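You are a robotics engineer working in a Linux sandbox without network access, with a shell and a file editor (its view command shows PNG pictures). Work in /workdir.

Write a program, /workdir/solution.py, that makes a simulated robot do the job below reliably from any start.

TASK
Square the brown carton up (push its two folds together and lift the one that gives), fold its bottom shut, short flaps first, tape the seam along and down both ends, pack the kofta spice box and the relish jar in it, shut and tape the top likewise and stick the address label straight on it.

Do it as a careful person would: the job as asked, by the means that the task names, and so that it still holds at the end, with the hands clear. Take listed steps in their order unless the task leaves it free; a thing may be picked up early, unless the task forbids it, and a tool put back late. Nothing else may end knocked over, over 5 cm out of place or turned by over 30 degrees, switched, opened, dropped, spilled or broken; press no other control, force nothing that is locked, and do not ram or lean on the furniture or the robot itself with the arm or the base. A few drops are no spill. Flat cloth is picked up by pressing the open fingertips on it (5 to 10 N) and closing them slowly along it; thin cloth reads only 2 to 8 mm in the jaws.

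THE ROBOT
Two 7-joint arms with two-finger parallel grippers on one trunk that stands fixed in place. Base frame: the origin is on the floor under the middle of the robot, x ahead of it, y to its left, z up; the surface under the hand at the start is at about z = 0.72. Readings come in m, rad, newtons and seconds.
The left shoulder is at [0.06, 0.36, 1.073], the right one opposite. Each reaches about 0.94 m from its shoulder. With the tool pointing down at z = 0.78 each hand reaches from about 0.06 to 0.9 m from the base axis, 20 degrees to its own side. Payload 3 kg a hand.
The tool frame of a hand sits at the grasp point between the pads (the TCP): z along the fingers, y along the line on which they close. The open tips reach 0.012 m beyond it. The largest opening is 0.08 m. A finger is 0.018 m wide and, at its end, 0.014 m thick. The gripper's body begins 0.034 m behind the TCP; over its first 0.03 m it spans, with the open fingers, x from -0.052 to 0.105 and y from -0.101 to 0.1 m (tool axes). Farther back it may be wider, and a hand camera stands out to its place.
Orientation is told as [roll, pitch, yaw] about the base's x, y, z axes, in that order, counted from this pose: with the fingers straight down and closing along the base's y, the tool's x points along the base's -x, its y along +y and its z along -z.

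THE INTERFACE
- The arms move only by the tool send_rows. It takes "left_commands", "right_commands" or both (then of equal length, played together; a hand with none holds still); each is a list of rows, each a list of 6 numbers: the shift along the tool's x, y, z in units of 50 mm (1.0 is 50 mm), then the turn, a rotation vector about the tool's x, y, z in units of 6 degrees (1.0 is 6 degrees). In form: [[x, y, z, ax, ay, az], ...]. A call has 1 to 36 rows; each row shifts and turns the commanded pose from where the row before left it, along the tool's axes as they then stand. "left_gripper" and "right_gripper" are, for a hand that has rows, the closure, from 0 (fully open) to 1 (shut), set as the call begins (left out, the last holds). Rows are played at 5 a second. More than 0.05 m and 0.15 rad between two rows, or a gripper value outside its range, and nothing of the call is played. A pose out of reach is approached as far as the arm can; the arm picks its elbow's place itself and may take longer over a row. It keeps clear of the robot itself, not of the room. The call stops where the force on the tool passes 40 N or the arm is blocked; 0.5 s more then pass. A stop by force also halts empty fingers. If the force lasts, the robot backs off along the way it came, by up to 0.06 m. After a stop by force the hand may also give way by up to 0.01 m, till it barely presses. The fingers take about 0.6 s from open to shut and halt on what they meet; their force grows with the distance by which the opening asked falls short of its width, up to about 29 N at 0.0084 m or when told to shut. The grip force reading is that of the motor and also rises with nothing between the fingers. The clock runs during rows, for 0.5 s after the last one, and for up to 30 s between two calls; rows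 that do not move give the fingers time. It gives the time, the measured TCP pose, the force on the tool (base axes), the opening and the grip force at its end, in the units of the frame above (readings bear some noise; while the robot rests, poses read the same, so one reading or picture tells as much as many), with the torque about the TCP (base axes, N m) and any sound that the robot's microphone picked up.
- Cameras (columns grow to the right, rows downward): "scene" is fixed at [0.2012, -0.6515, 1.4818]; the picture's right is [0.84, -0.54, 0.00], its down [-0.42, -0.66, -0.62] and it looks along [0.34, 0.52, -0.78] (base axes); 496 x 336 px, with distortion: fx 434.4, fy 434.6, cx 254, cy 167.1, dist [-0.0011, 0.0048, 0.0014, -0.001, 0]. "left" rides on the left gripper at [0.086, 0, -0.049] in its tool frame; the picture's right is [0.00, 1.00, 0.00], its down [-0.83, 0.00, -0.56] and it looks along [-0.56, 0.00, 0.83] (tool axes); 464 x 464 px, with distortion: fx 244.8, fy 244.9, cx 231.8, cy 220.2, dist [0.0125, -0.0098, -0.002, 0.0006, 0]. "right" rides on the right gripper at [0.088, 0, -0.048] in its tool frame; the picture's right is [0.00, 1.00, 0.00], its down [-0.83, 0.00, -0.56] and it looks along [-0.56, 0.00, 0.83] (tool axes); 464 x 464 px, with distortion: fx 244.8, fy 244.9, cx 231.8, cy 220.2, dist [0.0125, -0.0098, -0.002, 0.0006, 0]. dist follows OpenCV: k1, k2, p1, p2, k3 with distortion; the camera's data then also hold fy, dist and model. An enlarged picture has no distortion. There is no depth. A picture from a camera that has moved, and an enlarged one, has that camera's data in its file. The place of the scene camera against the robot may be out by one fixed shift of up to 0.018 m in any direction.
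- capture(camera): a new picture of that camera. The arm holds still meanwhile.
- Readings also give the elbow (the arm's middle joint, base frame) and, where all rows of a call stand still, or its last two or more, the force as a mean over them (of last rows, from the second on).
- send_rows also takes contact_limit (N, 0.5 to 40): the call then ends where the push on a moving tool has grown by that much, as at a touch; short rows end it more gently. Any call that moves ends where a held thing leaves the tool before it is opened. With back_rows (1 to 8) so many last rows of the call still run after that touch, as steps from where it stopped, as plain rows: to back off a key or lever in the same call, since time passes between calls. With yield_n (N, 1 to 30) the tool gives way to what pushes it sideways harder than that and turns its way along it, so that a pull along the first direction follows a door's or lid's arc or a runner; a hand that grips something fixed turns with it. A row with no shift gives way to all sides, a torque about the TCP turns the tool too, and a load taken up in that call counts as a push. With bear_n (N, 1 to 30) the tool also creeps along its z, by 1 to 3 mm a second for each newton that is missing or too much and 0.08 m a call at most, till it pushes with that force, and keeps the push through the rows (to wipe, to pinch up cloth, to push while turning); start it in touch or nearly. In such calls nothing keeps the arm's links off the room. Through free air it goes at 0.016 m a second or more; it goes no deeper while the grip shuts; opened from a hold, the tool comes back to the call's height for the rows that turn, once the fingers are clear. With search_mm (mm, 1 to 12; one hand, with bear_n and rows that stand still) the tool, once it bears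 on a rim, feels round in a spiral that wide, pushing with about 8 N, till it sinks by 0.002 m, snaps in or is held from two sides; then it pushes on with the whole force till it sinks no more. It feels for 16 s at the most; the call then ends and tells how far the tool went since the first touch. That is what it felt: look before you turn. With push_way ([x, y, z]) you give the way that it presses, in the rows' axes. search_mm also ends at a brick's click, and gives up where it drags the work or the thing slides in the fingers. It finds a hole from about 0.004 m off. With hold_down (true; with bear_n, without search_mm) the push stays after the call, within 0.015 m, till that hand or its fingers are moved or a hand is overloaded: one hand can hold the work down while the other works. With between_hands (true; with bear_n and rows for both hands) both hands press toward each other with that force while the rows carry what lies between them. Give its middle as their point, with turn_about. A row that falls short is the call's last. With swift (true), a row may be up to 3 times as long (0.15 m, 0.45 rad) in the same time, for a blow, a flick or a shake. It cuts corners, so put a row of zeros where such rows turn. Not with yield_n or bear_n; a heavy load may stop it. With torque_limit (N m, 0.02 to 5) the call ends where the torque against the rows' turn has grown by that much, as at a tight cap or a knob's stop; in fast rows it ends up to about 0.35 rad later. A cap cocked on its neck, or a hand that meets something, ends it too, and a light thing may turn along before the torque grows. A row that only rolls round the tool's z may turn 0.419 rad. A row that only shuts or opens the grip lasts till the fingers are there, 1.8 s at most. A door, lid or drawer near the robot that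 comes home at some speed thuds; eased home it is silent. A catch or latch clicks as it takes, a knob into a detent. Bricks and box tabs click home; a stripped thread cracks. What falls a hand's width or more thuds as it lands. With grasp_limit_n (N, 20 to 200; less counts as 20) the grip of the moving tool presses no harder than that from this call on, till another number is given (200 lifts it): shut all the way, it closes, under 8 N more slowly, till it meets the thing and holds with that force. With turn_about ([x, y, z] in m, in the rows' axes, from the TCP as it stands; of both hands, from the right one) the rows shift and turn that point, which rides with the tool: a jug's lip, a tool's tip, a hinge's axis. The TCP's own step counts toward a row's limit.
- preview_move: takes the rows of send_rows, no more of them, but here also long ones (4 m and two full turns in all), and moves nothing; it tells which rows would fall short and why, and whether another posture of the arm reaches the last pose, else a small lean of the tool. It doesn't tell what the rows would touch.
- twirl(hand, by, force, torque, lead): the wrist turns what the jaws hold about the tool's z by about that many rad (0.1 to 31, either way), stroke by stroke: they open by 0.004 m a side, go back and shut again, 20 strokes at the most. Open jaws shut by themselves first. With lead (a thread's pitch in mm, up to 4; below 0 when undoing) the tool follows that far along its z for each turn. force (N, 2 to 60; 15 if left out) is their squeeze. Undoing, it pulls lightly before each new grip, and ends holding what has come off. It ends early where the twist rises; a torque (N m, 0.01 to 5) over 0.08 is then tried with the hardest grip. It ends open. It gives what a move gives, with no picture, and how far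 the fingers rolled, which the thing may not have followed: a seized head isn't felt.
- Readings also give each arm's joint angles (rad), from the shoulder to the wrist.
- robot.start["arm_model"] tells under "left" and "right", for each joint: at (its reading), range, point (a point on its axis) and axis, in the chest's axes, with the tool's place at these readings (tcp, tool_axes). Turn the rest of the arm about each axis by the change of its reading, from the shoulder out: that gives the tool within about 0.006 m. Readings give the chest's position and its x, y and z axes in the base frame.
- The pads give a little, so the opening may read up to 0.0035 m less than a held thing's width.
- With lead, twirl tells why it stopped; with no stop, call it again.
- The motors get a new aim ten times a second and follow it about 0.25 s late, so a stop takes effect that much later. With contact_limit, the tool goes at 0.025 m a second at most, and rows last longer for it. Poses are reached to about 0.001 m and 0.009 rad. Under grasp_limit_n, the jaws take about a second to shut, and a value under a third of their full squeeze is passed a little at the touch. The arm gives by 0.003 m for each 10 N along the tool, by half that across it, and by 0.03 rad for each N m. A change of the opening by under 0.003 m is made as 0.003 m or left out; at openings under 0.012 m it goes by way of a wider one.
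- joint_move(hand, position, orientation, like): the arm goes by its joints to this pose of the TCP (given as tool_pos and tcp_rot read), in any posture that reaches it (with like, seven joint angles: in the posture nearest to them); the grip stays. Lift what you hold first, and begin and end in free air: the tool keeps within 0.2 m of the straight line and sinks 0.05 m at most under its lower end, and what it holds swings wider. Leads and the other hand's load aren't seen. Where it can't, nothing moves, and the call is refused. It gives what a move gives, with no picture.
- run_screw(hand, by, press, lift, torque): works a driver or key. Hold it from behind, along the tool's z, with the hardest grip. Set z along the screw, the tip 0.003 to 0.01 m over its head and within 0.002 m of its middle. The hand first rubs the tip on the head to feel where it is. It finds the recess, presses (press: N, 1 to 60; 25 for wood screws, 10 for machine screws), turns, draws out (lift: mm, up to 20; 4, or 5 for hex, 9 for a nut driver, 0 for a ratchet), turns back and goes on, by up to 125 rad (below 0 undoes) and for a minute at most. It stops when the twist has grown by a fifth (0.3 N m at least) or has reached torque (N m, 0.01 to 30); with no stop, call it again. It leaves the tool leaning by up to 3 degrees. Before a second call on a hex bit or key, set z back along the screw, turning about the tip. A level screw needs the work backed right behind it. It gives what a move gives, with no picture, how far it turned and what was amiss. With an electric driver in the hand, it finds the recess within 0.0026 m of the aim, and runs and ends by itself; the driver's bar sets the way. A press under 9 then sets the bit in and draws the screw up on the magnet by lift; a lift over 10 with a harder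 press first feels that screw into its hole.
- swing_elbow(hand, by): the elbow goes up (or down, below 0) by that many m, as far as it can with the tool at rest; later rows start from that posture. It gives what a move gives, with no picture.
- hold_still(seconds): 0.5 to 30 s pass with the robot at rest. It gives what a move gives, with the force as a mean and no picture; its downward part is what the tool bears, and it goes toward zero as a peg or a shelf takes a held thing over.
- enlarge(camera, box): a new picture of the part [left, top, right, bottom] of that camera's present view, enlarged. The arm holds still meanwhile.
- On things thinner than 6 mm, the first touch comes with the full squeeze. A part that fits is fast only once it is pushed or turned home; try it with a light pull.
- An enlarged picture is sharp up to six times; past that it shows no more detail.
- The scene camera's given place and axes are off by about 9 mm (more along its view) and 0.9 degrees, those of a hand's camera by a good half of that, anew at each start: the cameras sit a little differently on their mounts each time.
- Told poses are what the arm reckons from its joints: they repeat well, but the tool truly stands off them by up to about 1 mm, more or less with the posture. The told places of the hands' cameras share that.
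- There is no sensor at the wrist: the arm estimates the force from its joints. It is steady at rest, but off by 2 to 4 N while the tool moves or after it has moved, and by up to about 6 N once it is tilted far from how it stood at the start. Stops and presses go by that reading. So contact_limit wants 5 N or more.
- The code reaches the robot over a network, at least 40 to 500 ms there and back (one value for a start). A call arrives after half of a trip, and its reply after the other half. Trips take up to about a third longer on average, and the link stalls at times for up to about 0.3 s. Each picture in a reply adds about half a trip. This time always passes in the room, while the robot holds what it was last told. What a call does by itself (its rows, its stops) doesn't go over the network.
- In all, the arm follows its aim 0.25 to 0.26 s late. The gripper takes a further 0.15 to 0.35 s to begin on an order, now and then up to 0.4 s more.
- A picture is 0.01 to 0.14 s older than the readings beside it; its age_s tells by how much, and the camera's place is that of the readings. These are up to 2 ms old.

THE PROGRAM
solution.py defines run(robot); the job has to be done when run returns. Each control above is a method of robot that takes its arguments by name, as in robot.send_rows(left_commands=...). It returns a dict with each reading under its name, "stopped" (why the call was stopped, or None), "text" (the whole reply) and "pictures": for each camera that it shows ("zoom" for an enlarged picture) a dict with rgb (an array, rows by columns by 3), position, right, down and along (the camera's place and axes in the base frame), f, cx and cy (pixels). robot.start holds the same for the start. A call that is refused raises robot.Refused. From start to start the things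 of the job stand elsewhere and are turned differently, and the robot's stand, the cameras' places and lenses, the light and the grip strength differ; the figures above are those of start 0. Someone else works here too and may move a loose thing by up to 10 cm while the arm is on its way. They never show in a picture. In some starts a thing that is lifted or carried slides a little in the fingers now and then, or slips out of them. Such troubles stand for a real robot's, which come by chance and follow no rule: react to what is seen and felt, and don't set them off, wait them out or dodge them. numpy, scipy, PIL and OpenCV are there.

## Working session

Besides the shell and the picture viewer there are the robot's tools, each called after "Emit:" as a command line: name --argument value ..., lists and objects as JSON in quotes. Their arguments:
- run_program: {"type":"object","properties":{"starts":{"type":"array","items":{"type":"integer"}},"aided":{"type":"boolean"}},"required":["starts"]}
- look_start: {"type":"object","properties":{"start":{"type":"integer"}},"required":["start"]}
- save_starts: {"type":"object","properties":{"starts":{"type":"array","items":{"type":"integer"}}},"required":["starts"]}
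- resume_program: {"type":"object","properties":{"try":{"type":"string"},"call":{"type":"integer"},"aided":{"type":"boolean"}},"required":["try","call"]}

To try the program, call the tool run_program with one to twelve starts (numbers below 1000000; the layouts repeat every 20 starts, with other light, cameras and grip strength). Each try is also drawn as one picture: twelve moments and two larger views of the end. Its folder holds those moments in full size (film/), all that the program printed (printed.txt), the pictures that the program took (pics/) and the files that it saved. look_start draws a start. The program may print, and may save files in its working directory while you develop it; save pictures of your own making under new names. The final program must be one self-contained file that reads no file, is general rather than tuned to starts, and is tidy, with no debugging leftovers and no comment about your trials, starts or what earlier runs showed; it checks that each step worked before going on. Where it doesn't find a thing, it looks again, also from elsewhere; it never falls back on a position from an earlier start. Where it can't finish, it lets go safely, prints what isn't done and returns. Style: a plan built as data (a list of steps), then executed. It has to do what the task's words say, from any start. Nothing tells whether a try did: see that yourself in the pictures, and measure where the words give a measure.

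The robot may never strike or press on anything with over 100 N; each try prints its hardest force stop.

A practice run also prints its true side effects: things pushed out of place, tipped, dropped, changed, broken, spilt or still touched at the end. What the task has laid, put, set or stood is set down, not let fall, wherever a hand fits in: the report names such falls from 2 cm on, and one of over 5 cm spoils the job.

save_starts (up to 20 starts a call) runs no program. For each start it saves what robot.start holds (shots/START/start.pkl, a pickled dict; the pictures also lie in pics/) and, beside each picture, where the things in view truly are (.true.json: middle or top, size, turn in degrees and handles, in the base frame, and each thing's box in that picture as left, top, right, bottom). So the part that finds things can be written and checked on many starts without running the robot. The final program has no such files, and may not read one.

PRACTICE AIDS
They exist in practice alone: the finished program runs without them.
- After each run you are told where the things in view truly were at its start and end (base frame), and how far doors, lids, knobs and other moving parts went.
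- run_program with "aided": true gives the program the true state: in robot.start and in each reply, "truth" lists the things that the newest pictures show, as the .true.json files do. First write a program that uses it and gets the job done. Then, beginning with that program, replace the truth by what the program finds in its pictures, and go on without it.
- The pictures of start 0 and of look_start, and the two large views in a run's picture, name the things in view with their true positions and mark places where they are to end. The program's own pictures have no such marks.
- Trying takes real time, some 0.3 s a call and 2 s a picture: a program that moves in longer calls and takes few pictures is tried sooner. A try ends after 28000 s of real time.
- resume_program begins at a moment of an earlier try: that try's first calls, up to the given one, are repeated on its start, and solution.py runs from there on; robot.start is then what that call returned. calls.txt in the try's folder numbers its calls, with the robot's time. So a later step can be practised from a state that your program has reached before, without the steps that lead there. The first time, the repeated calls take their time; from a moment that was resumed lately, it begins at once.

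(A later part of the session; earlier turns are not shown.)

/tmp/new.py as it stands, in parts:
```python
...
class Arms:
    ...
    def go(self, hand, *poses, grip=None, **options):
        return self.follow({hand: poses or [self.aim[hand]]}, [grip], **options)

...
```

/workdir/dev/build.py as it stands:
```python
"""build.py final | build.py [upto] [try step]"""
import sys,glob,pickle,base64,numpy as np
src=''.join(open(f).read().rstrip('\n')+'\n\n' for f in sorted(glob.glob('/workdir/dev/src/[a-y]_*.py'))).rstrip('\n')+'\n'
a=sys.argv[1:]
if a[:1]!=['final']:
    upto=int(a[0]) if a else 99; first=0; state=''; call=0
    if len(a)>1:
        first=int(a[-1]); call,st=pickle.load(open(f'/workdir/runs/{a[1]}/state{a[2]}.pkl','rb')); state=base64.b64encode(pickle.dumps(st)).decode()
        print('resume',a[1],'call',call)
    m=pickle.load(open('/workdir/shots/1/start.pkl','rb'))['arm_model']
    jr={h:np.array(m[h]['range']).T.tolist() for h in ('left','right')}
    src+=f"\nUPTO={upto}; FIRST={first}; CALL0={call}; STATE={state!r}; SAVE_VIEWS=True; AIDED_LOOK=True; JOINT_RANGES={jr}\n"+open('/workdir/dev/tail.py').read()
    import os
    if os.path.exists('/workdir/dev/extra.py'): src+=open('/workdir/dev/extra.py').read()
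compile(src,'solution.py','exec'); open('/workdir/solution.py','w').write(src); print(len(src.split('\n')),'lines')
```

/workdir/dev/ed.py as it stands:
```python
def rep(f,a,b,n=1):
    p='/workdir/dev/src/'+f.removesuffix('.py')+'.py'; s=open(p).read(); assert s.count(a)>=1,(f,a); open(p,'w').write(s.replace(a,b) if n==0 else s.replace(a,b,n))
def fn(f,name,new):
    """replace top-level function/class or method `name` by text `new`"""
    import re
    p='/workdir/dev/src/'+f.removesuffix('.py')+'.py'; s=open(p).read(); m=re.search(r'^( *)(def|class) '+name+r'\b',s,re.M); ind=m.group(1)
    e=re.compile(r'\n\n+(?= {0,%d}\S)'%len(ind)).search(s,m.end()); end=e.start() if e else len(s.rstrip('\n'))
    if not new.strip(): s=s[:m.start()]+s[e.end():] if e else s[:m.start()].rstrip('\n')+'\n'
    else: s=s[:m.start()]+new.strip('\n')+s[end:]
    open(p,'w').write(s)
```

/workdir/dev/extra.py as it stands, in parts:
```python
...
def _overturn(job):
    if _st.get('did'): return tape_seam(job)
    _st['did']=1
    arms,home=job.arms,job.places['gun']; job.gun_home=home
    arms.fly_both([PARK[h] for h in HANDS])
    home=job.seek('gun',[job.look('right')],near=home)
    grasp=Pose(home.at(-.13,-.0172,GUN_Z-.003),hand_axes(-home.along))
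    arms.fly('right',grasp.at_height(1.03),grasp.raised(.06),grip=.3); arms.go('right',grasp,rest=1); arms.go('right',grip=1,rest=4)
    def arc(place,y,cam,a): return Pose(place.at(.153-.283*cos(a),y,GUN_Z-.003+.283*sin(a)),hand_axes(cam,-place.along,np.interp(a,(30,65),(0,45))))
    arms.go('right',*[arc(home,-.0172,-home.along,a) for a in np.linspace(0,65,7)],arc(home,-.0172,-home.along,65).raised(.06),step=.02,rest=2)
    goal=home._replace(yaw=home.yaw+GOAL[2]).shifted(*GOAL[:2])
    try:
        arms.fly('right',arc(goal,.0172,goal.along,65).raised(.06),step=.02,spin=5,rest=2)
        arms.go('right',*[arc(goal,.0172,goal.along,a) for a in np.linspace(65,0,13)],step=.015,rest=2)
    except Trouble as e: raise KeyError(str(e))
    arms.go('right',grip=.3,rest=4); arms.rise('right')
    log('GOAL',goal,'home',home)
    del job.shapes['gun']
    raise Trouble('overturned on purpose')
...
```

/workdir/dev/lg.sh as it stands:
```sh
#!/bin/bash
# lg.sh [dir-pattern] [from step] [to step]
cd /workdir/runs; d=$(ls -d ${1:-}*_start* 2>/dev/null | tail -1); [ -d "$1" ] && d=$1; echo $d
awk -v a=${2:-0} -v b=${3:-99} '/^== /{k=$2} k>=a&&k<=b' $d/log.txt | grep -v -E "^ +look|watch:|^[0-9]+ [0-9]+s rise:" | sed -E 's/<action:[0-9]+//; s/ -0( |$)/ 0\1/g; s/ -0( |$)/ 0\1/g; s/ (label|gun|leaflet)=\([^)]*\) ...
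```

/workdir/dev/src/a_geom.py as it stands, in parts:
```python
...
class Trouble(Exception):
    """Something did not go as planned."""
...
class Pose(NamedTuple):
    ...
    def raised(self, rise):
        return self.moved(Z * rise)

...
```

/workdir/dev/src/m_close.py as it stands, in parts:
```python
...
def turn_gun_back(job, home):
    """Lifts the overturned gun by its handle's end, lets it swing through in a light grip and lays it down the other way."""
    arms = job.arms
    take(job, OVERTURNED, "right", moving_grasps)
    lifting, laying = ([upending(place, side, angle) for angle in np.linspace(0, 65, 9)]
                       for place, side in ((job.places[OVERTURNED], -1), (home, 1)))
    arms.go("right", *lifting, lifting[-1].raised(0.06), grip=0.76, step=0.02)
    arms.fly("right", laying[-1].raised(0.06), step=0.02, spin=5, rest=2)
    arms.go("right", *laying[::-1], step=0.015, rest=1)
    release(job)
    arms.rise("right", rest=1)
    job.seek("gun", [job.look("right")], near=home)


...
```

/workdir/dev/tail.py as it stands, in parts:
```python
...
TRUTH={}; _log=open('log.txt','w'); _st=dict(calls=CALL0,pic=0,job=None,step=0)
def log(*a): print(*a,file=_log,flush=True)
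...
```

Emit:
resume_program --try "120_start247" --call 128 --aided true

```text
start 247: the program ran to its end; ended at 301 s after 8 calls; force stops 0; side effects: none; picture: runs/128_start247/film.png
truly, at the start (base frame, m): brown carton middle [0.489, -0.215, 0.722], turned -86.0 degrees; kofta spice box middle [0.405, 0.08, 0.74], turned 60.0 degrees; brown carton inside top [0.444, -0.219, 0.798], turned -86.0 degrees; relish jar middle [0.4, -0.021, 0.752], turned 126.0 degrees; address label middle [0.587, -0.024, 0.795], turned -91.0 degrees; label feeder middle [0.613, -0.025, 0.757], turned -91.0 degrees; brown carton back bottom flap middle [0.411, -0.371, 0.731], turned to 0.0 degrees (shut 90.0, open 0.0); brown carton back wall middle [0.5, -0.365, 0.731], turned to 178.0 degrees (shut 90.0, open 0.0); red tape gun middle [0.477, -0.559, 0.749], turned 11.0 degrees; brown carton back top flap middle [0.588, -0.358, 0.731], turned to 0.0 degrees (shut 90.0, open 0.0); brown carton front bottom flap middle [0.4, -0.222, 0.722], turned to 0.0 degrees (shut 90.0, open 0.0); brown carton left bottom flap middle [0.402, -0.186, 0.728], turned to 0.0 degrees (shut 90.0, open 0.0); brown carton left top flap middle [0.571, -0.174, 0.728], turned to 0.0 degrees (shut 90.0, open 0.0); brown carton left wall middle [0.486, -0.18, 0.728], turned to 2.0 degrees (shut 90.0, open 0.0); brown carton front top flap middle [0.577, -0.209, 0.722], turned to 0.0 degrees (shut 90.0, open 0.0)
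truly, at the end (base frame, m): brown carton middle [0.443, -0.17, 0.846], turned -150.0 degrees; kofta spice box middle [0.405, 0.08, 0.74], turned 60.0 degrees; relish jar middle [0.55, 0.15, 0.752], turned 127.0 degrees; address label middle [0.587, -0.024, 0.795], turned -91.0 degrees; red tape gun middle [0.339, -0.634, 0.75], turned -34.0 degrees; brown carton back bottom flap middle [0.499, -0.28, 0.92], turned to 52.5 degrees (shut 90.0, open 0.0); brown carton back wall middle [0.514, -0.306, 0.846], turned to 92.5 degrees (shut 90.0, open 0.0); brown carton right bottom flap middle [0.415, -0.276, 0.894], turned to 88.7 degrees (shut 90.0, open 0.0); brown carton right wall middle [0.381, -0.293, 0.846], turned to 87.5 degrees (shut 90.0, open 0.0); brown carton back top flap middle [0.513, -0.305, 0.758], turned to 2.0 degrees (shut 90.0, open 0.0)
truly, parts that move: brown carton back bottom flap turns from 90 (shut) to 0 (open) degrees: 0 at the start, 0 to 52.5 on the way, 52.5 at the end; brown carton back wall turns from 90 (shut) to 0 (open) degrees: 178 at the start, 92.5 to 178 on the way, 92.5 at the end; brown carton back top flap turns from 90 (shut) to 0 (open) degrees: 0 at the start, 0 to 2 on the way, 2 at the end; brown carton front bottom flap turns from 90 (shut) to 0 (open) degrees: 0 at the start, 0 to 42.7 on the way, 42.7 at the end; brown carton left bottom flap turns from 90 (shut) to 0 (open) degrees: 0 at the start, 0 to 88.5 on the way, 88.5 at the end; brown carton left top flap turns from 90 (shut) to 0 (open) degrees: 0 at the start, 0 to 0 on the way, 0 at the end; brown carton left wall turns from 90 (shut) to 0 (open) degrees: 2 at the start, 2 to 2 on the way, 2 at the end; brown carton front top flap turns from 90 (shut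) to 0 (open) degrees: 0 at the start, 0 to 1.1 on the way, 1.1 at the end
CRASH KeyError('stopped in row 23 (right hand): the held thing left the tool; the commanded pose is now the measured one')
```

```bash
cd /workdir/dev; sed -i 's/except Trouble as e: raise KeyError(str(e))/except Trouble as e: del job.shapes["gun"]; arms.go("right",grip=.3,rest=2); raise/' x_over.txt; (echo "GOAL=(.07,.06,-87)"; cat x_over.txt) > extra.py; python build.py 11 120_start247 9
```

```text
resume 120_start247 call 128
2272 lines
```

Emit:
resume_program --try "120_start247" --call 128 --aided true

```text
start 247: the program ran to its end; ended at 359 s after 37 calls; force stops 0; side effects: kit tape gun is still touched; picture: runs/129_start247/film.png
truly, at the start (base frame, m): brown carton middle [0.489, -0.215, 0.722], turned -86.0 degrees; kofta spice box middle [0.405, 0.08, 0.74], turned 60.0 degrees; brown carton inside top [0.444, -0.219, 0.798], turned -86.0 degrees; relish jar middle [0.4, -0.021, 0.752], turned 126.0 degrees; address label middle [0.587, -0.024, 0.795], turned -91.0 degrees; label feeder middle [0.613, -0.025, 0.757], turned -91.0 degrees; brown carton back bottom flap middle [0.411, -0.371, 0.731], turned to 0.0 degrees (shut 90.0, open 0.0); brown carton back wall middle [0.5, -0.365, 0.731], turned to 178.0 degrees (shut 90.0, open 0.0); red tape gun middle [0.477, -0.559, 0.749], turned 11.0 degrees; brown carton back top flap middle [0.588, -0.358, 0.731], turned to 0.0 degrees (shut 90.0, open 0.0); brown carton front bottom flap middle [0.4, -0.222, 0.722], turned to 0.0 degrees (shut 90.0, open 0.0); brown carton left bottom flap middle [0.402, -0.186, 0.728], turned to 0.0 degrees (shut 90.0, open 0.0); brown carton left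 top flap middle [0.571, -0.174, 0.728], turned to 0.0 degrees (shut 90.0, open 0.0); brown carton left wall middle [0.486, -0.18, 0.728], turned to 2.0 degrees (shut 90.0, open 0.0); brown carton front top flap middle [0.577, -0.209, 0.722], turned to 0.0 degrees (shut 90.0, open 0.0)
truly, at the end (base frame, m): brown carton middle [0.443, -0.17, 0.846], turned -150.0 degrees; kofta spice box middle [0.405, 0.08, 0.74], turned 60.0 degrees; relish jar middle [0.55, 0.15, 0.752], turned 127.0 degrees; address label middle [0.587, -0.024, 0.795], turned -91.0 degrees; red tape gun middle [0.552, -0.617, 0.749], turned -76.0 degrees; brown carton back wall middle [0.514, -0.306, 0.846], turned to 92.5 degrees (shut 90.0, open 0.0); brown carton right top flap middle [0.381, -0.293, 0.762], turned to -0.0 degrees (shut 90.0, open 0.0); brown carton right wall middle [0.381, -0.293, 0.846], turned to 87.5 degrees (shut 90.0, open 0.0); brown carton back bottom flap middle [0.499, -0.28, 0.92], turned to 52.5 degrees (shut 90.0, open 0.0); brown carton right bottom flap middle [0.415, -0.276, 0.894], turned to 88.7 degrees (shut 90.0, open 0.0); brown carton left bottom flap middle [0.541, -0.2, 0.894], turned to 88.5 degrees (shut 90.0, open 0.0); brown carton front top flap middle [0.443, -0.17, 0.758], turned to 1.1 degrees (shut 90.0, open 0.0); brown carton front bottom flap middle [0.456, -0.192, 0.925], turned to 42.7 degrees (shut 90.0, open 0.0); leaflet middle [0.831, -0.281, 0.853], turned -77.0 degrees
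truly, parts that move: brown carton back bottom flap turns from 90 (shut) to 0 (open) degrees: 0 at the start, 0 to 52.5 on the way, 52.5 at the end; brown carton back wall turns from 90 (shut) to 0 (open) degrees: 178 at the start, 92.5 to 178 on the way, 92.5 at the end; brown carton back top flap turns from 90 (shut) to 0 (open) degrees: 0 at the start, 0 to 2 on the way, 2 at the end; brown carton front bottom flap turns from 90 (shut) to 0 (open) degrees: 0 at the start, 0 to 42.7 on the way, 42.7 at the end; brown carton left bottom flap turns from 90 (shut) to 0 (open) degrees: 0 at the start, 0 to 88.5 on the way, 88.5 at the end; brown carton left top flap turns from 90 (shut) to 0 (open) degrees: 0 at the start, 0 to 0 on the way, 0 at the end; brown carton left wall turns from 90 (shut) to 0 (open) degrees: 2 at the start, 2 to 87.5 on the way, 87.5 at the end; brown carton front top flap turns from 90 (shut) to 0 (open) degrees: 0 at the start, 0 to 1.1 on the way, 1.1 at the end
Trouble on trying to tape the bottom: overturned on purpose
CRASH KeyError('overturned gun')
```

```bash
cd /workdir/dev; tail -50 ../runs/129_start247/log.txt | cut -c1-200; grep -n "TROUBLES\s*=" -A2 src/*; grep -n "OVERTURNED" src/a_geom*
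```

```text
    raise Trouble(complaint)
<run_path>.Trouble: the gun is nowhere to be seen

During handling of the above exception, another exception occurred:

Traceback (most recent call last):
  File "solution.py", line 2232, in run
    try: _run0(Proxy(robot))
         ~~~~~^^^^^^^^^^^^^^
  File "solution.py", line 2099, in run
    perform(job, step)
    ~~~~~~~^^^^^^^^^^^
  File "solution.py", line 2218, in _perform
    try: _perform0(job,step._replace(action=action))
         ~~~~~~~~~^^^^^^^^^^^^^^^^^^^^^^^^^^^^^^^^^^
  File "solution.py", line 2080, in perform
    step.action(job)
    ~~~~~~~~~~~^^^^^
  File "solution.py", line 2213, in action
    try: return step.action(job)
                ~~~~~~~~~~~^^^^^
  File "solution.py", line 2253, in _overturn
    if _st.get('did'): return tape_seam(job)
                              ~~~~~~~~~^^^^^
  File "solution.py", line 1761, in tape_seam
    retrieve_gun(job)
    ~~~~~~~~~~~~^^^^^
  File "solution.py", line 1747, in retrieve_gun
    turn_gun_back(job, home)
    ~~~~~~~~~~~~~^^^^^^^^^^^
  File "solution.py", line 1727, in turn_gun_back
    take(job, OVERTURNED, "right", moving_grasps)
    ~~~~^^^^^^^^^^^^^^^^^^^^^^^^^^^^^^^^^^^^^^^^^
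  File "solution.py", line 1407, in take
    arms.go(hand, grip=1, rest=4)
    ~~~~~~~^^^^^^^^^^^^^^^^^^^^^^
  File "solution.py", line 821, in go
    return self.follow({hand: poses or [self.aim[hand]]}, [grip], **options)
           ~~~~~~~~~~~^^^^^^^^^^^^^^^^^^^^^^^^^^^^^^^^^^^^^^^^^^^^^^^^^^^^^^
  File "solution.py", line 809, in follow
    self.order("send_rows", **commands, **options)
    ~~~~~~~~~~^^^^^^^^^^^^^^^^^^^^^^^^^^^^^^^^^^^^
  File "solution.py", line 785, in order
    self.reply = getattr(self.robot, control)(**arguments)
                 ~~~~~~~~~~~~~~~~~~~~~~~~~~~~^^^^^^^^^^^^^
  File "solution.py", line 2149, in call
    g=TRUTH.get({'jar':'relish jar','box':'kofta spice box','gun':'red tape gun'}[H[0]]); h=H[1]
                ~~~~~~~~~~~~~~~~~~~~~~~~~~~~~~~~~~~~~~~~~~~~~~~~~~~~~~~~~~~~~~~~~^^^^^^
KeyError: 'overturned gun'

src/a_geom.py:46:TROUBLES = (Trouble, ValueError, IndexError)             # the last two come of a picture with nothing to measure in it
src/a_geom.py-47-
src/a_geom.py-48-
32:OVERTURNED = "overturned gun"                            # the tape gun, if it has fallen onto its roll
33:THICKNESS = {"jar": 2 * JAR_RADIUS, "box": BOX_SIZE[1], "gun": 0.0225, OVERTURNED: 0.0225, "carton": CARD}     # between the jaws
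34:OPENING = {"jar": 0.072, "box": 0.063, "gun": 0.056, OVERTURNED: 0.056, "carton": 0.032}
```

```bash
cd /workdir/dev; sed -i "s/'gun':'red tape gun'}\[H\[0\]\]/'gun':'red tape gun','overturned gun':'red tape gun'}[H[0]]/" tail.py; python build.py 11 120_start247 9
```

```text
resume 120_start247 call 128
2272 lines
```

Emit:
resume_program --try "120_start247" --call 128 --aided true

```text
start 247: the program ran to its end; ended at 526 s after 103 calls; force stops 0; side effects: none; picture: runs/130_start247/film.png
truly, at the start (base frame, m): brown carton middle [0.489, -0.215, 0.722], turned -86.0 degrees; kofta spice box middle [0.405, 0.08, 0.74], turned 60.0 degrees; brown carton inside top [0.444, -0.219, 0.798], turned -86.0 degrees; relish jar middle [0.4, -0.021, 0.752], turned 126.0 degrees; address label middle [0.587, -0.024, 0.795], turned -91.0 degrees; label feeder middle [0.613, -0.025, 0.757], turned -91.0 degrees; brown carton back bottom flap middle [0.411, -0.371, 0.731], turned to 0.0 degrees (shut 90.0, open 0.0); brown carton back wall middle [0.5, -0.365, 0.731], turned to 178.0 degrees (shut 90.0, open 0.0); red tape gun middle [0.477, -0.559, 0.749], turned 11.0 degrees; brown carton back top flap middle [0.588, -0.358, 0.731], turned to 0.0 degrees (shut 90.0, open 0.0); brown carton front bottom flap middle [0.4, -0.222, 0.722], turned to 0.0 degrees (shut 90.0, open 0.0); brown carton left bottom flap middle [0.402, -0.186, 0.728], turned to 0.0 degrees (shut 90.0, open 0.0); brown carton left top flap middle [0.571, -0.174, 0.728], turned to 0.0 degrees (shut 90.0, open 0.0); brown carton left wall middle [0.486, -0.18, 0.728], turned to 2.0 degrees (shut 90.0, open 0.0); brown carton front top flap middle [0.577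, -0.209, 0.722], turned to 0.0 degrees (shut 90.0, open 0.0)
truly, at the end (base frame, m): brown carton middle [0.43, -0.17, 0.772], turned 29.0 degrees; kofta spice box middle [0.405, 0.08, 0.74], turned 60.0 degrees; relish jar middle [0.55, 0.15, 0.752], turned 127.0 degrees; address label middle [0.587, -0.024, 0.795], turned -91.0 degrees; brown carton front top flap middle [0.43, -0.17, 0.861], turned to 0.1 degrees (shut 90.0, open 0.0); brown carton left top flap middle [0.372, -0.29, 0.857], turned to 0.1 degrees (shut 90.0, open 0.0); brown carton back top flap middle [0.51, -0.3, 0.861], turned to 1.1 degrees (shut 90.0, open 0.0); brown carton right top flap middle [0.567, -0.181, 0.857], turned to -0.0 degrees (shut 90.0, open 0.0); brown carton left wall middle [0.372, -0.29, 0.772], turned to 87.5 degrees (shut 90.0, open 0.0); brown carton back wall middle [0.51, -0.301, 0.772], turned to 92.5 degrees (shut 90.0, open 0.0); brown carton left bottom flap middle [0.405, -0.27, 0.726], turned to 89.9 degrees (shut 90.0, open 0.0); brown carton front bottom flap middle [0.448, -0.203, 0.722], turned to 90.2 degrees (shut 90.0, open 0.0); brown carton right wall middle [0.567, -0.181, 0.772], turned to 87.5 degrees (shut 90.0, open 0.0); red tape gun middle [0.478, -0.618, 0.749], turned 12.0 degrees; brown carton right bottom flap middle [0.535, -0.201, 0.726], turned to 89.9 degrees (shut 90.0, open 0.0); label feeder middle [0.613, -0.025, 0.757], turned -91.0 degrees
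truly, parts that move: brown carton back bottom flap turns from 90 (shut) to 0 (open) degrees: 0 at the start, 0 to 90.3 on the way, 90.2 at the end; brown carton back wall turns from 90 (shut) to 0 (open) degrees: 178 at the start, 92.5 to 178 on the way, 92.5 at the end; brown carton back top flap turns from 90 (shut) to 0 (open) degrees: 0 at the start, 0 to 2 on the way, 1.1 at the end; brown carton front bottom flap turns from 90 (shut) to 0 (open) degrees: 0 at the start, 0 to 90.3 on the way, 90.2 at the end; brown carton left bottom flap turns from 90 (shut) to 0 (open) degrees: 0 at the start, 0 to 90 on the way, 89.9 at the end; brown carton left top flap turns from 90 (shut) to 0 (open) degrees: 0 at the start, 0 to 0.1 on the way, 0.1 at the end; brown carton left wall turns from 90 (shut) to 0 (open) degrees: 2 at the start, 2 to 87.5 on the way, 87.5 at the end; brown carton front top flap turns from 90 (shut) to 0 (open) degrees: 0 at the start, 0 to 2.3 on the way, 0.1 at the end
Trouble on trying to tape the bottom: overturned on purpose
Stopped, as end of the practice. Not done: spread the top open; pack the spice box; pack the relish jar; fold
```

```bash
cd /workdir/dev; W=170 ./lg.sh 130_start247 9 9 | head -62
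```

```text
130_start247
== 9 tape the bottom (call 128)
129 282s _overturn:2256 |L 402 249 1080 F 1 0 -1 w79.7 e5 |R 449 -521 1080 F -4 1 -1 w79.7 e-2 | c 443 -170 846 y-150 t90 w88 b 88 89 43 52 t ? 0 1 2 
131 286s _overturn:2259 |R 351 -602 807 F -1 2 -1 w55.7 e-0 j4:0.26 | = 
132 288s _overturn:2259 |R 351 -602 747 F 0 2 -3 w55.7 e-0 | = 
133 290s _overturn:2259 |R 350 -602 747 F 1 1 -3 w21.8 e-0 | = 
134 295s _overturn:2261 |R 512 -569 1062 F 1 -1 -5 w21.8 e3 | =  *gun 620 -530 992 y11 t32
135 303s _overturn:2264 |R 576 -639 1061 F -2 2 -5 w21.8 e2 | =  *gun 577 -712 949 y-76 t122
136 310s _overturn:2265 |R 535 -482 747 F -1 3 4 w21.8 e3 | =  *gun 552 -617 749 y-75 t180
137 312s _overturn:2267 |R 534 -482 745 F -2 1 0 w56.0 e4 | = 
GOAL Place(x=np.float64(0.5522846020841933), y=np.float64(-0.6114140070307932), yaw=np.float64(-75.6199600136666)) home Place(x=np.float64(0.47677974639565324), y=np.floa
!! TROUBLE Trouble('overturned on purpose') 2270
139 316s park:1203<take_stock:2069 |L 402 249 1080 F 1 0 -1 w79.7 e5 |R 449 -520 1079 F -1 2 -1 w56.0 e-5 | = 
140 318s take_posture:859<untwist:1210 |L 400 250 1080 F 0 0 0 w79.7 e0 | = 
141 319s take_posture:859<untwist:1210 |R 450 -520 1080 F -1 2 -1 w56.0 e-0 | = 
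   cpu 5s  carton=(0.478,-0.238,30)[-0,0,0] jar=(0.550,0.150,0)[0,-0] box=(0.405,0.079,60)[-0,-0,-0] sh 87 fl 54 90 49 86 | c 443 -170 846 y-150 t90 w88 b 88 89 43 52 t ?
== 9 tape the bottom (call 145)
146 328s park:1203 |L 400 250 1080 F 2 1 -1 w79.7 e-1 |R 450 -520 1080 F -1 2 -1 w80.0 e0 | = 
147 329s take_posture:859<untwist:1210 |L 400 250 1080 F 1 1 -2 w79.7 e-1 | = 
148 330s take_posture:859<untwist:1210 |R 450 -521 1080 F -2 3 -1 w80.0 e0 | = 
149 332s seek:1240<retrieve_gun:1743 |L 400 250 1080 F 2 1 0 w79.7 e-0 |R 426 -299 1096 F 1 2 -2 w80.0 e-10 | = 
151 336s seek:1240<retrieve_gun:1743 |L 400 250 1080 F 2 1 -1 w79.7 e-0 |R 646 -299 1096 F -2 3 -2 w80.0 e9 | c 443 -170 846 y-150 t90 w88 b 88 89 43 52 t 0 0 1 2 
153 339s seek:1240<retrieve_gun:1743 |L 400 250 1080 F 2 2 0 w79.7 e-1 |R 616 -520 1096 F -1 3 -1 w80.0 e6 | = 
155 343s seek:1240<retrieve_gun:1743 |L 400 250 1080 F 0 2 -2 w79.7 e-0 |R 426 -519 1096 F -1 0 1 w80.0 e-5 | = 
157 346s seek:1240<retrieve_gun:1745 |L 400 250 1080 F 1 0 -1 w79.7 e-0 |R 426 -300 1097 F 0 0 -2 w80.0 e-13 | = 
159 352s take:1399<turn_gun_back:1727 |R 537 -487 882 F -2 2 -1 w56.0 e1 | = 
   fit confirm:1249<take:1401 [  0.5528  -0.6184 -75.5408] 0.92
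161 354s take:1403<turn_gun_back:1727 |R 536 -486 802 F -1 2 -1 w56.0 e2 | = 
   fit confirm:1249<take:1401 [  0.553   -0.6187 -75.6606] 0.90
163 357s take:1403<turn_gun_back:1727 |R 537 -485 742 F -1 1 0 w56.0 e3 | = 
164 359s take:1407<turn_gun_back:1727 |R 537 -485 742 F 0 2 0 w21.8 e3 | =  inhand 131 18 -7 t180
165 366s turn_gun_back:1730<retrieve_gun:1747 |R 577 -646 1060 F -2 3 -8 w22.1 e2 | =  inhand -87 17 108 t95 *gun 564 -664 922 y-74 t95
166 373s turn_gun_back:1731<retrieve_gun:1747 |R 512 -568 1060 F -1 -1 -5 w22.1 e4 | =  inhand 78 17 126 t76 *gun 541 -544 916 y12 t76
167 380s turn_gun_back:1732<retrieve_gun:1747 |R 351 -602 747 F -2 4 15 w22.1 e-1 | =  inhand -146 17 -6 t6 *gun 491 -555 753 y12 t6
168 383s release:1420<turn_gun_back:1733 |R 352 -602 748 F -1 2 -1 w56.0 e-1 | =  *gun 489 -556 749 y12 t0
171 390s tape_seam:1762<_overturn:2253 |L 370 -230 1074 F 2 0 0 w79.7 e15 |R 450 -519 1080 F -2 2 -1 w56.0 e-0 | = 
172 393s take:1399<tape_seam:1763 |R 461 -580 885 F -1 1 -1 w56.0 e-0 | = 
   fit confirm:1249<take:1401 [ 0.489  -0.556  12.2135] 0.60
174 394s take:1403<tape_seam:1763 |R 461 -579 805 F -1 2 0 w56.0 e-0 | = 
   fit confirm:1249<take:1401 [ 0.4871 -0.5552 13.0486] 0.33
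176 398s take:1403<tape_seam:1763 |R 460 -578 745 F -2 2 -1 w56.0 e-0 | = 
177 400s take:1407<tape_seam:1763 |R 460 -578 746 F -2 3 1 w21.8 e-0 | =  inhand -33 18 -4 t0
   handle 150 388 0 grip 41.8 gun in hand -32.8 17.5 -3.6 tilt 0
180 406s tape_seam:1771<_overturn:2253 |R 553 -376 950 F 3 -3 -6 w21.8 e3 | = 
181 408s hold_seam:1678<tape_seam:1772 |L 400 -283 960 F 0 1 0 w79.7 e20 j7:0.29 | = 
182 411s hold_seam:1679<tape_seam:1772 |L 401 -284 912 F 2 2 13 w78.7 e21 j7:0.28 | c 442 -169 846 y-150 t90 w88 b 90 90 88 87 t 0 0 2 2 
183 413s tape_seam:1774<_overturn:2253 |R 552 -376 1113 F 2 0 -5 w21.8 e4 | c 442 -168 846 y-150 t90 w88 b 90 90 89 88 t 0 0 2 2 
   handle 149 388 0 grip 41.7 gun in hand -33.6 17.3 -3.0 tilt 90
186 416s tape_seam:1774<_overturn:2253 |R 611 -157 1112 F 1 -2 -8 w21.8 e7 | c 442 -168 846 y-150 t90 w88 b 90 90 89 88 t 0 0 2 1 
   handle 149 388 0 grip 42.0 gun in hand -32.9 16.9 -3.0 tilt 90
189 417s lift_elbow:855<tape_seam:1776 |R 611 -157 1112 F 1 -2 -8 w21.8 e7 | c 442 -168 846 y-150 t90 w87 b 90 90 89 88 t 0 0 2 1 
190 419s roll:1758<tape_seam:1778 |R 609 -158 1012 F 0 -1 -7 w21.8 e7 | = 
191 424s roll:1758<tape_seam:1779 |R 561 -186 1068 F 8 3 -6 w22.1 e5 | c 440 -170 848 y-150 t90 w87 b 90 90 90 88 t 0 0 2 1 heard: rip, rip
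192 428s roll:1758<tape_seam:1781 |R 580 -175 1093 F 1 1 -7 w21.8 e6 | c 442 -169 846 y-150 t90 w87 b 90 90 90 88 t 0 0 2 1 
193 431s roll:1758<tape_seam:1782 |R 562 -184 1088 F 1 -2 7 w21.8 e5 | c 442 -168 846 y-150 t90 w87 t 0 0 2 1 heard: rip
194 432s tape_seam:1783<_overturn:2253 |L 400 -282 985 F 0 1 0 w79.7 e20 j7:0.29 | = 
195 436s tape_seam:1784<_overturn:2253 |L 347 -13 1068 F 2 2 0 w79.7 e-11 | = 
196 441s roll:1758<tape_seam:1785 |R 463 -242 1063 F 2 0 4 w21.8 e3 | c 442 -169 846 y-150 t90 w87 t 0 0 2 1 heard: rip
197 446s roll:1758<tape_seam:1786 |R 310 -331 1048 F -1 0 2 w21.8 e1 | = heard: rip, rip, rip, rip
198 451s hold_seam:1678<tape_seam:1787 |L 521 -213 958 F 1 0 -2 w79.7 e28 | = 
199 454s hold_seam:1679<tape_seam:1787 |L 521 -214 911 F -1 1 11 w79.7 e29 | c 442 -169 846 y-150 t90 w87 t 0 0 1 1 
200 458s roll:1758<tape_seam:1788 |R 264 -357 1025 F 2 0 -6 w21.8 e1 | c 443 -170 846 y-150 t90 w87 t 0 0 1 1 heard: rip
```

View /workdir/runs/130_start247/film.png

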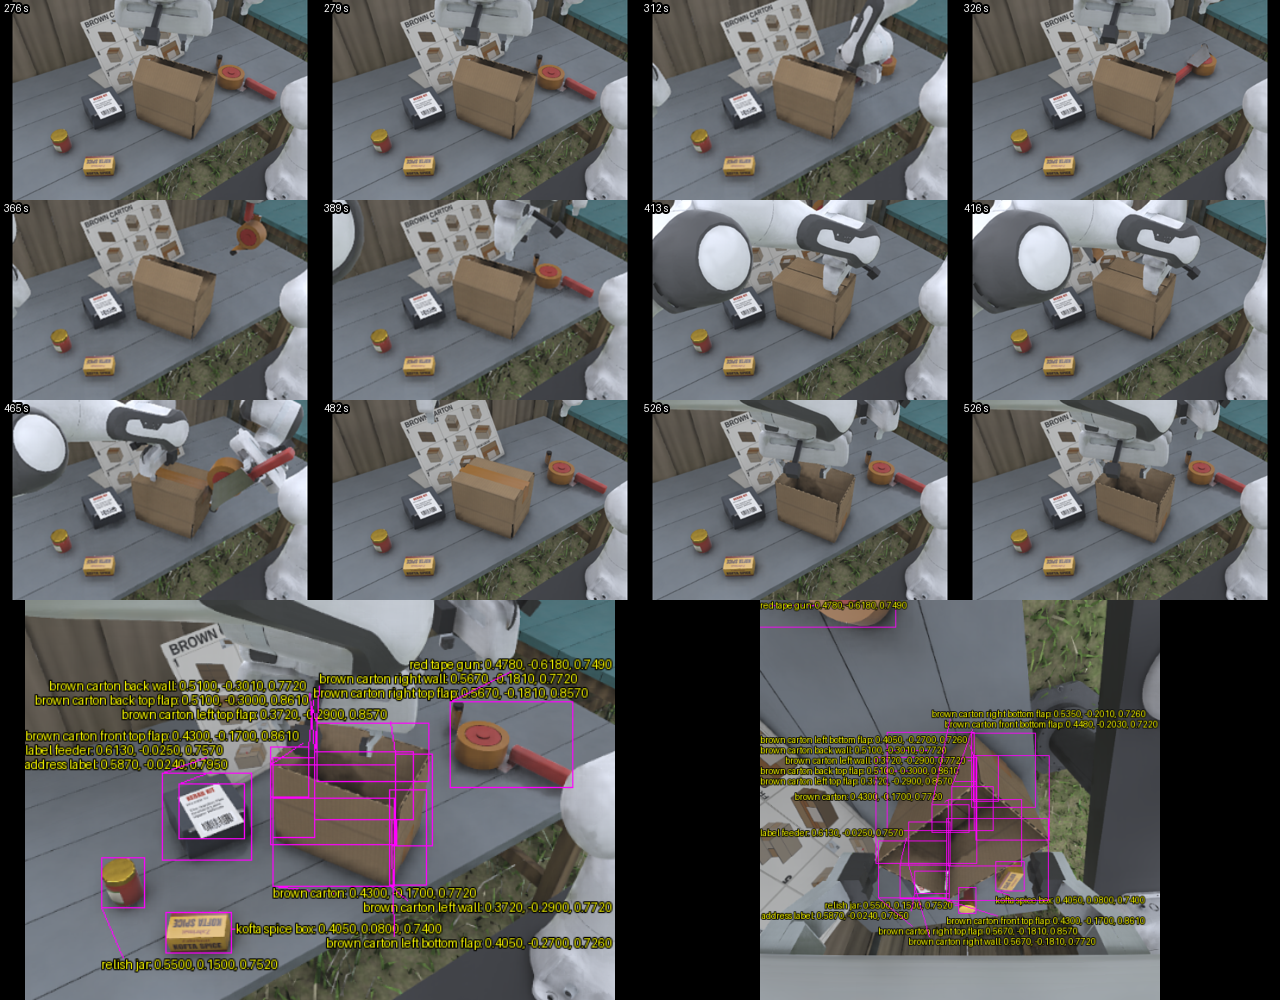

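```bash
cd /workdir/dev; cat > /tmp/e.py <<'EOF'
from ed import *
rep('m_close','''lifting[-1].raised(0.06), grip=0.76, step=0.02)''','''lifting[-1].raised(0.06), step=0.02)''')
rep('m_close','''Lifts the overturned gun by its handle's end, lets it swing through in a light grip and lays it down the other way.''','''Lifts the overturned gun by its handle's end, swings it through under the hand and lays it down the other way.''')
EOF
export PYTHONPATH=.:$PYTHONPATH; python /tmp/e.py
cat > x_drop.txt <<'EOF'
_slid0=has_slid
def has_slid(*a):
    job=_st['job']; _st['n']=_st.get('n',0)+1
    if _st['n'] in DROPS:
        job.arms.go('right',job.arms.aim['right'].raised(-DROPS[_st['n']]),rest=1)
        job.arms.go('right',grip=.3,rest=6); job.held=None
        job.arms.robot.capture(camera='scene'); log('DROPPED',TRUTH.get('red tape gun'))
        raise Trouble('dropped on purpose')
    return _slid0(*a)
EOF
(echo "DROPS={2:0.0}"; cat x_drop.txt) > extra.py; python build.py 10 120_start247 9
```

```text
resume 120_start247 call 128
2261 lines
```

Emit:
resume_program --try "120_start247" --call 128 --aided true

```text
start 247: the program ran to its end; ended at 588 s after 185 calls; force stops 0; side effects: none; picture: runs/131_start247/film.png
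truly, at the start (base frame, m): brown carton middle [0.489, -0.215, 0.722], turned -86.0 degrees; kofta spice box middle [0.405, 0.08, 0.74], turned 60.0 degrees; brown carton inside top [0.444, -0.219, 0.798], turned -86.0 degrees; relish jar middle [0.4, -0.021, 0.752], turned 126.0 degrees; address label middle [0.587, -0.024, 0.795], turned -91.0 degrees; label feeder middle [0.613, -0.025, 0.757], turned -91.0 degrees; brown carton back bottom flap middle [0.411, -0.371, 0.731], turned to 0.0 degrees (shut 90.0, open 0.0); brown carton back wall middle [0.5, -0.365, 0.731], turned to 178.0 degrees (shut 90.0, open 0.0); red tape gun middle [0.477, -0.559, 0.749], turned 11.0 degrees; brown carton back top flap middle [0.588, -0.358, 0.731], turned to 0.0 degrees (shut 90.0, open 0.0); brown carton front bottom flap middle [0.4, -0.222, 0.722], turned to 0.0 degrees (shut 90.0, open 0.0); brown carton left bottom flap middle [0.402, -0.186, 0.728], turned to 0.0 degrees (shut 90.0, open 0.0); brown carton left top flap middle [0.571, -0.174, 0.728], turned to 0.0 degrees (shut 90.0, open 0.0); brown carton left wall middle [0.486, -0.18, 0.728], turned to 2.0 degrees (shut 90.0, open 0.0); brown carton front top flap middle [0.577, -0.209, 0.722], turned to 0.0 degrees (shut 90.0, open 0.0)
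truly, at the end (base frame, m): brown carton middle [0.442, -0.169, 0.846], turned -150.0 degrees; kofta spice box middle [0.405, 0.08, 0.74], turned 60.0 degrees; relish jar middle [0.55, 0.15, 0.752], turned 127.0 degrees; address label middle [0.587, -0.024, 0.795], turned -91.0 degrees; brown carton front bottom flap middle [0.457, -0.195, 0.921], turned to 52.0 degrees (shut 90.0, open 0.0); brown carton back bottom flap middle [0.498, -0.278, 0.92], turned to 52.5 degrees (shut 90.0, open 0.0); brown carton right bottom flap middle [0.415, -0.275, 0.894], turned to 88.7 degrees (shut 90.0, open 0.0); brown carton right wall middle [0.381, -0.293, 0.846], turned to 87.6 degrees (shut 90.0, open 0.0); brown carton back wall middle [0.513, -0.305, 0.846], turned to 92.4 degrees (shut 90.0, open 0.0); brown carton left bottom flap middle [0.541, -0.198, 0.894], turned to 88.7 degrees (shut 90.0, open 0.0); brown carton front top flap middle [0.442, -0.169, 0.758], turned to 1.5 degrees (shut 90.0, open 0.0); brown carton right top flap middle [0.381, -0.292, 0.762], turned to -0.0 degrees (shut 90.0, open 0.0); brown carton back top flap middle [0.513, -0.305, 0.758], turned to 0.2 degrees (shut 90.0, open 0.0)
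truly, parts that move: brown carton back bottom flap turns from 90 (shut) to 0 (open) degrees: 0 at the start, 0 to 88.3 on the way, 52.5 at the end; brown carton back wall turns from 90 (shut) to 0 (open) degrees: 178 at the start, 92.4 to 178 on the way, 92.4 at the end; brown carton back top flap turns from 90 (shut) to 0 (open) degrees: 0 at the start, 0 to 2 on the way, 0.2 at the end; brown carton front bottom flap turns from 90 (shut) to 0 (open) degrees: 0 at the start, 0 to 89.6 on the way, 52 at the end; brown carton left bottom flap turns from 90 (shut) to 0 (open) degrees: 0 at the start, 0 to 89.7 on the way, 88.7 at the end; brown carton left top flap turns from 90 (shut) to 0 (open) degrees: 0 at the start, 0 to 0.2 on the way, 0.2 at the end; brown carton left wall turns from 90 (shut) to 0 (open) degrees: 2 at the start, 2 to 87.6 on the way, 87.6 at the end; brown carton front top flap turns from 90 (shut) to 0 (open) degrees: 0 at the start, 0 to 1.9 on the way, 1.5 at the end
Trouble on trying to tape the bottom: dropped on purpose
Trouble on trying to tape the bottom: the overturned gun is nowhere to be seen
Trouble on trying to tape the bottom: the overturned gun is nowhere to be seen
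Trouble on trying to tape the bottom: the overturned gun is nowhere to be seen
Trouble on trying to tape the bottom: the overturned gun is nowhere to be seen
Trouble on trying to tape the bottom: the overturned gun is nowhere to be seen
Trouble on trying to tape the bottom: the overturned gun is nowhere to be seen
Stopped, as it doesn't work. Not done: tape the bottom; turn it upright; spread the top open; pack the spice b
```

```bash
cd /workdir/dev; W=250 ./lg.sh 131_start247 9 9 | head -40 | grep -v "^[0-9]* [0-9]*s \(seek\|park\|take_posture\)"; grep "look" ../runs/131_start247/log.txt | head -22 | tail -14
```

```text
131_start247
== 9 tape the bottom (call 128)
129 283s tape_seam:1762 |L 371 -232 1073 F 0 0 0 w79.7 e6 |R 449 -521 1081 F -3 0 -1 w79.7 e-2 | c 443 -170 846 y-150 t90 w88 b 88 89 43 52 t ? 0 1 2 
130 286s take:1399<tape_seam:1763 |R 448 -583 887 F -1 1 -2 w55.7 e0 | = 
   drift right -1.9 -0.9 1.0 0.23
   fit confirm:1249<take:1401 [ 0.4766 -0.5589 11.1625] 0.54
132 288s take:1403<tape_seam:1763 |R 448 -583 806 F -1 2 0 w55.7 e2 | = 
   fit confirm:1249<take:1401 [ 0.4753 -0.5581 12.0573] 0.42
134 292s take:1403<tape_seam:1763 |R 447 -582 746 F -2 2 -1 w55.7 e2 | = 
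135 294s take:1407<tape_seam:1763 |R 447 -582 746 F -3 3 2 w21.8 e2 | =  inhand -33 18 -3 t0
   handle 148 387 0 grip 42.1 gun in hand -33.3 17.6 -3.2 tilt 0
138 300s tape_seam:1771 |R 554 -377 949 F 2 0 -5 w21.8 e6 | = 
139 302s hold_seam:1678<tape_seam:1772 |L 401 -284 958 F 0 1 -1 w79.7 e9 | = 
140 305s hold_seam:1679<tape_seam:1772 |L 402 -285 912 F 0 -1 14 w78.7 e9 | c 442 -169 846 y-150 t90 w88 b 90 90 89 87 t ? 0 2 2 
141 307s tape_seam:1774 |R 554 -375 1112 F 0 2 -8 w21.8 e6 | c 442 -169 846 y-150 t90 w88 b 90 90 89 88 t ? 0 2 2 
   handle 146 387 0 grip 41.7 gun in hand -33.5 17.7 -3.6 tilt 90
144 310s tape_seam:1774 |R 613 -156 1111 F 1 0 -8 w21.8 e9 | c 442 -169 846 y-150 t90 w87 b 90 90 90 88 t ? 0 2 1 
   drift right 1.3 1.3 -2.0 0.35
   handle 147 387 0 grip 41.5 gun in hand -33.7 17.9 -2.6 tilt 90
147 311s has_slid:2256<tape_seam:1775 |R 613 -156 1110 F 1 0 -8 w21.8 e9 | = 
148 313s has_slid:2257<tape_seam:1775 |R 613 -156 1110 F 0 -1 -3 w56.0 e9 | = heard: thud inhand -362 188 13 t90
DROPPED {'name': 'red tape gun', 'centre': [0.801, -0.035, 0.769], 'size': [0.307, 0.125, 0.058], 'yaw': -135.0, 'tilt': 90, 'foot_top_z': [0.656, 0.883], 'handles': [[0.868, 0.031, 0.752]]}
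!! TROUBLE Trouble('dropped on purpose') 2259
   cpu 4s  carton=(0.478,-0.237,30)[1,-1,0] jar=(0.550,0.150,0)[0,-0] box=(0.405,0.079,60)[-0,-0,-0] sh 87 fl 54 86 56 86 | c 442 -169 846 y-150 t90 w88 b 89 89 52 52 t ? 0 2 0
== 9 tape the bottom (call 157)
!! TROUBLE Trouble('the overturned gun is nowhere to be seen') 51
   look v164r seek:1241<retrieve_gun:1743
   look v166r seek:1241<retrieve_gun:1743
   look v168r seek:1241<retrieve_gun:1743
   look v170r seek:1241<retrieve_gun:1745
   look v172r seek:1241<retrieve_gun:1745
   look v174r seek:1241<retrieve_gun:1745
   look v176r seek:1241<retrieve_gun:1745
   look v181l watch:1261<measure_standing:1275
   look v182r watch:1261<measure_standing:1275
   look v188r seek:1241<retrieve_gun:1743
   look v190r seek:1241<retrieve_gun:1743
   look v192r seek:1241<retrieve_gun:1743
   look v194r seek:1241<retrieve_gun:1743
   look v196r seek:1241<retrieve_gun:1745
```

View /workdir/runs/131_start247/film.png

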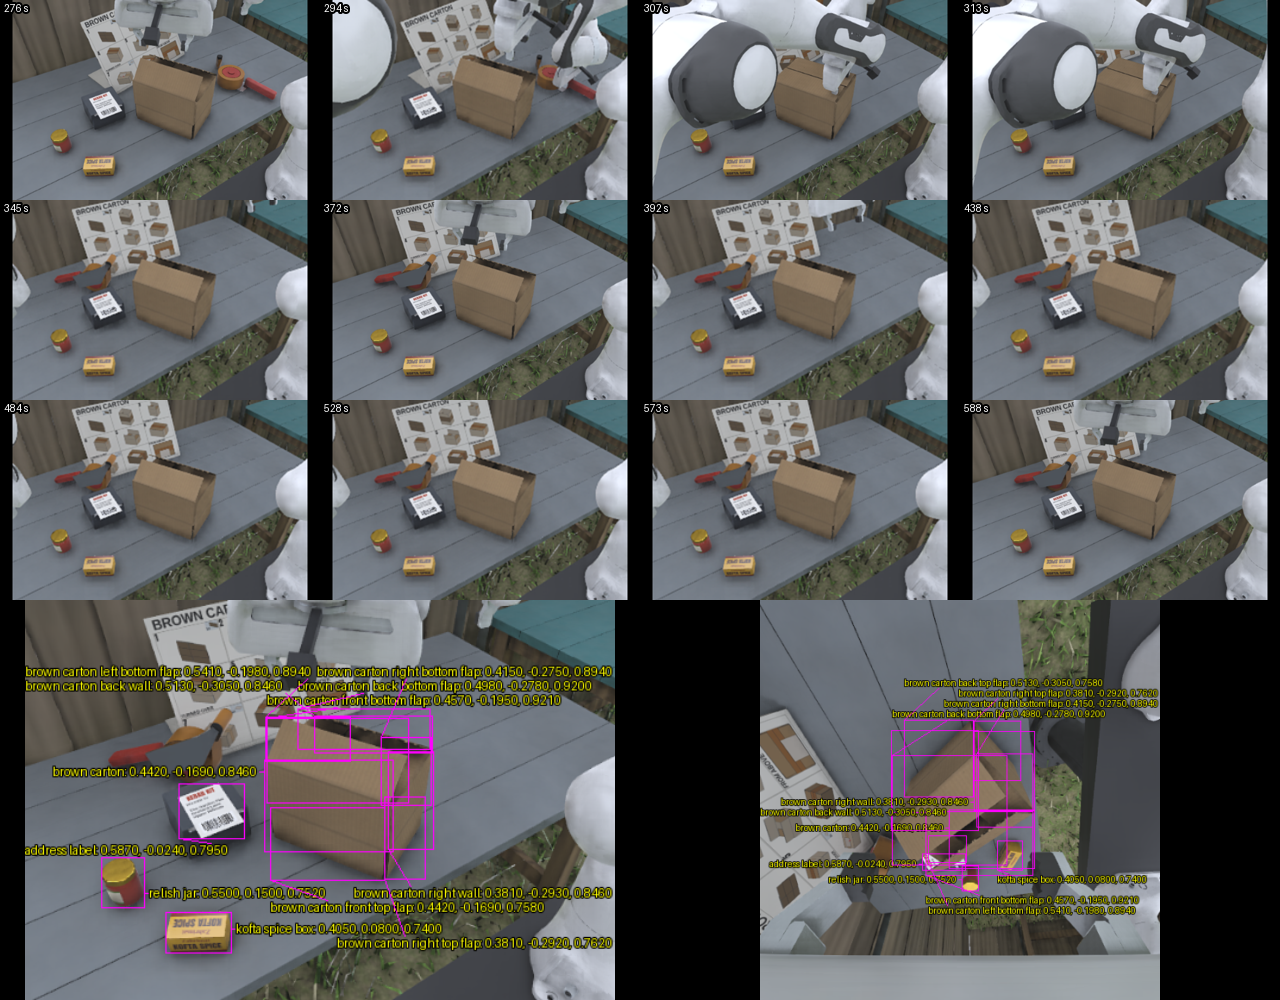

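```bash
cd /workdir/dev; (echo "DROPS={1:0.0}"; cat x_drop.txt) > extra.py; python build.py 10 120_start247 9
```

```text
resume 120_start247 call 128
2261 lines
```

Emit:
resume_program --try "120_start247" --call 128 --aided true

```text
start 247: the program ran to its end; ended at 628 s after 183 calls; force stops 4, the hardest at 40 N; side effects: none; picture: runs/132_start247/film.png
truly, at the start (base frame, m): brown carton middle [0.489, -0.215, 0.722], turned -86.0 degrees; kofta spice box middle [0.405, 0.08, 0.74], turned 60.0 degrees; brown carton inside top [0.444, -0.219, 0.798], turned -86.0 degrees; relish jar middle [0.4, -0.021, 0.752], turned 126.0 degrees; address label middle [0.587, -0.024, 0.795], turned -91.0 degrees; label feeder middle [0.613, -0.025, 0.757], turned -91.0 degrees; brown carton back bottom flap middle [0.411, -0.371, 0.731], turned to 0.0 degrees (shut 90.0, open 0.0); brown carton back wall middle [0.5, -0.365, 0.731], turned to 178.0 degrees (shut 90.0, open 0.0); red tape gun middle [0.477, -0.559, 0.749], turned 11.0 degrees; brown carton back top flap middle [0.588, -0.358, 0.731], turned to 0.0 degrees (shut 90.0, open 0.0); brown carton front bottom flap middle [0.4, -0.222, 0.722], turned to 0.0 degrees (shut 90.0, open 0.0); brown carton left bottom flap middle [0.402, -0.186, 0.728], turned to 0.0 degrees (shut 90.0, open 0.0); brown carton left top flap middle [0.571, -0.174, 0.728], turned to 0.0 degrees (shut 90.0, open 0.0); brown carton left wall middle [0.486, -0.18, 0.728], turned to 2.0 degrees (shut 90.0, open 0.0); brown carton front top flap middle [0.577, -0.209, 0.722], turned to 0.0 degrees (shut 90.0, open 0.0)
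truly, at the end (base frame, m): brown carton middle [0.448, -0.2, 0.846], turned -162.0 degrees; kofta spice box middle [0.405, 0.08, 0.74], turned 60.0 degrees; relish jar middle [0.55, 0.15, 0.752], turned 127.0 degrees; address label middle [0.587, -0.024, 0.795], turned -91.0 degrees; brown carton front bottom flap middle [0.458, -0.228, 0.921], turned to 51.0 degrees (shut 90.0, open 0.0); brown carton back bottom flap middle [0.487, -0.318, 0.921], turned to 51.2 degrees (shut 90.0, open 0.0); brown carton right bottom flap middle [0.402, -0.296, 0.895], turned to 87.0 degrees (shut 90.0, open 0.0); brown carton back wall middle [0.496, -0.346, 0.846], turned to 90.1 degrees (shut 90.0, open 0.0); brown carton left bottom flap middle [0.542, -0.25, 0.895], turned to 87.0 degrees (shut 90.0, open 0.0); brown carton right wall middle [0.366, -0.308, 0.846], turned to 89.9 degrees (shut 90.0, open 0.0); brown carton front top flap middle [0.449, -0.201, 0.758], turned to 0.9 degrees (shut 90.0, open 0.0); brown carton back top flap middle [0.496, -0.346, 0.758], turned to 0.8 degrees (shut 90.0, open 0.0); brown carton right top flap middle [0.366, -0.308, 0.762], turned to -0.0 degrees (shut 90.0, open 0.0)
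truly, parts that move: brown carton back bottom flap turns from 90 (shut) to 0 (open) degrees: 0 at the start, 0 to 88.2 on the way, 51.2 at the end; brown carton back wall turns from 90 (shut) to 0 (open) degrees: 178 at the start, 90.1 to 178 on the way, 90.1 at the end; brown carton back top flap turns from 90 (shut) to 0 (open) degrees: 0 at the start, 0 to 2 on the way, 0.8 at the end; brown carton front bottom flap turns from 90 (shut) to 0 (open) degrees: 0 at the start, 0 to 89.4 on the way, 51 at the end; brown carton left bottom flap turns from 90 (shut) to 0 (open) degrees: 0 at the start, 0 to 89.7 on the way, 87 at the end; brown carton left top flap turns from 90 (shut) to 0 (open) degrees: 0 at the start, 0 to 0 on the way, 0 at the end; brown carton left wall turns from 90 (shut) to 0 (open) degrees: 2 at the start, 2 to 89.9 on the way, 89.9 at the end; brown carton front top flap turns from 90 (shut) to 0 (open) degrees: 0 at the start, 0 to 1.7 on the way, 0.9 at the end
Trouble on trying to tape the bottom: dropped on purpose
Trouble on trying to tape the bottom: stopped in row 13 (right hand): the force on the tool passed its limit a
Trouble on trying to tape the bottom: stopped in row 13 (right hand): the force on the tool passed its limit a
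Trouble on trying to tape the bottom: stopped in row 21 (right hand): the force on the tool passed its limit a
Trouble on trying to tape the bottom: the overturned gun is nowhere to be seen
Trouble on trying to tape the bottom: stopped in row 13 (right hand): the force on the tool passed its limit a
Trouble on trying to tape the bottom: the hand met something on its way down to the overturned gun
Stopped, as it doesn't work. Not done: tape the bottom; turn it upright; spread the top open; pack the spice b
```

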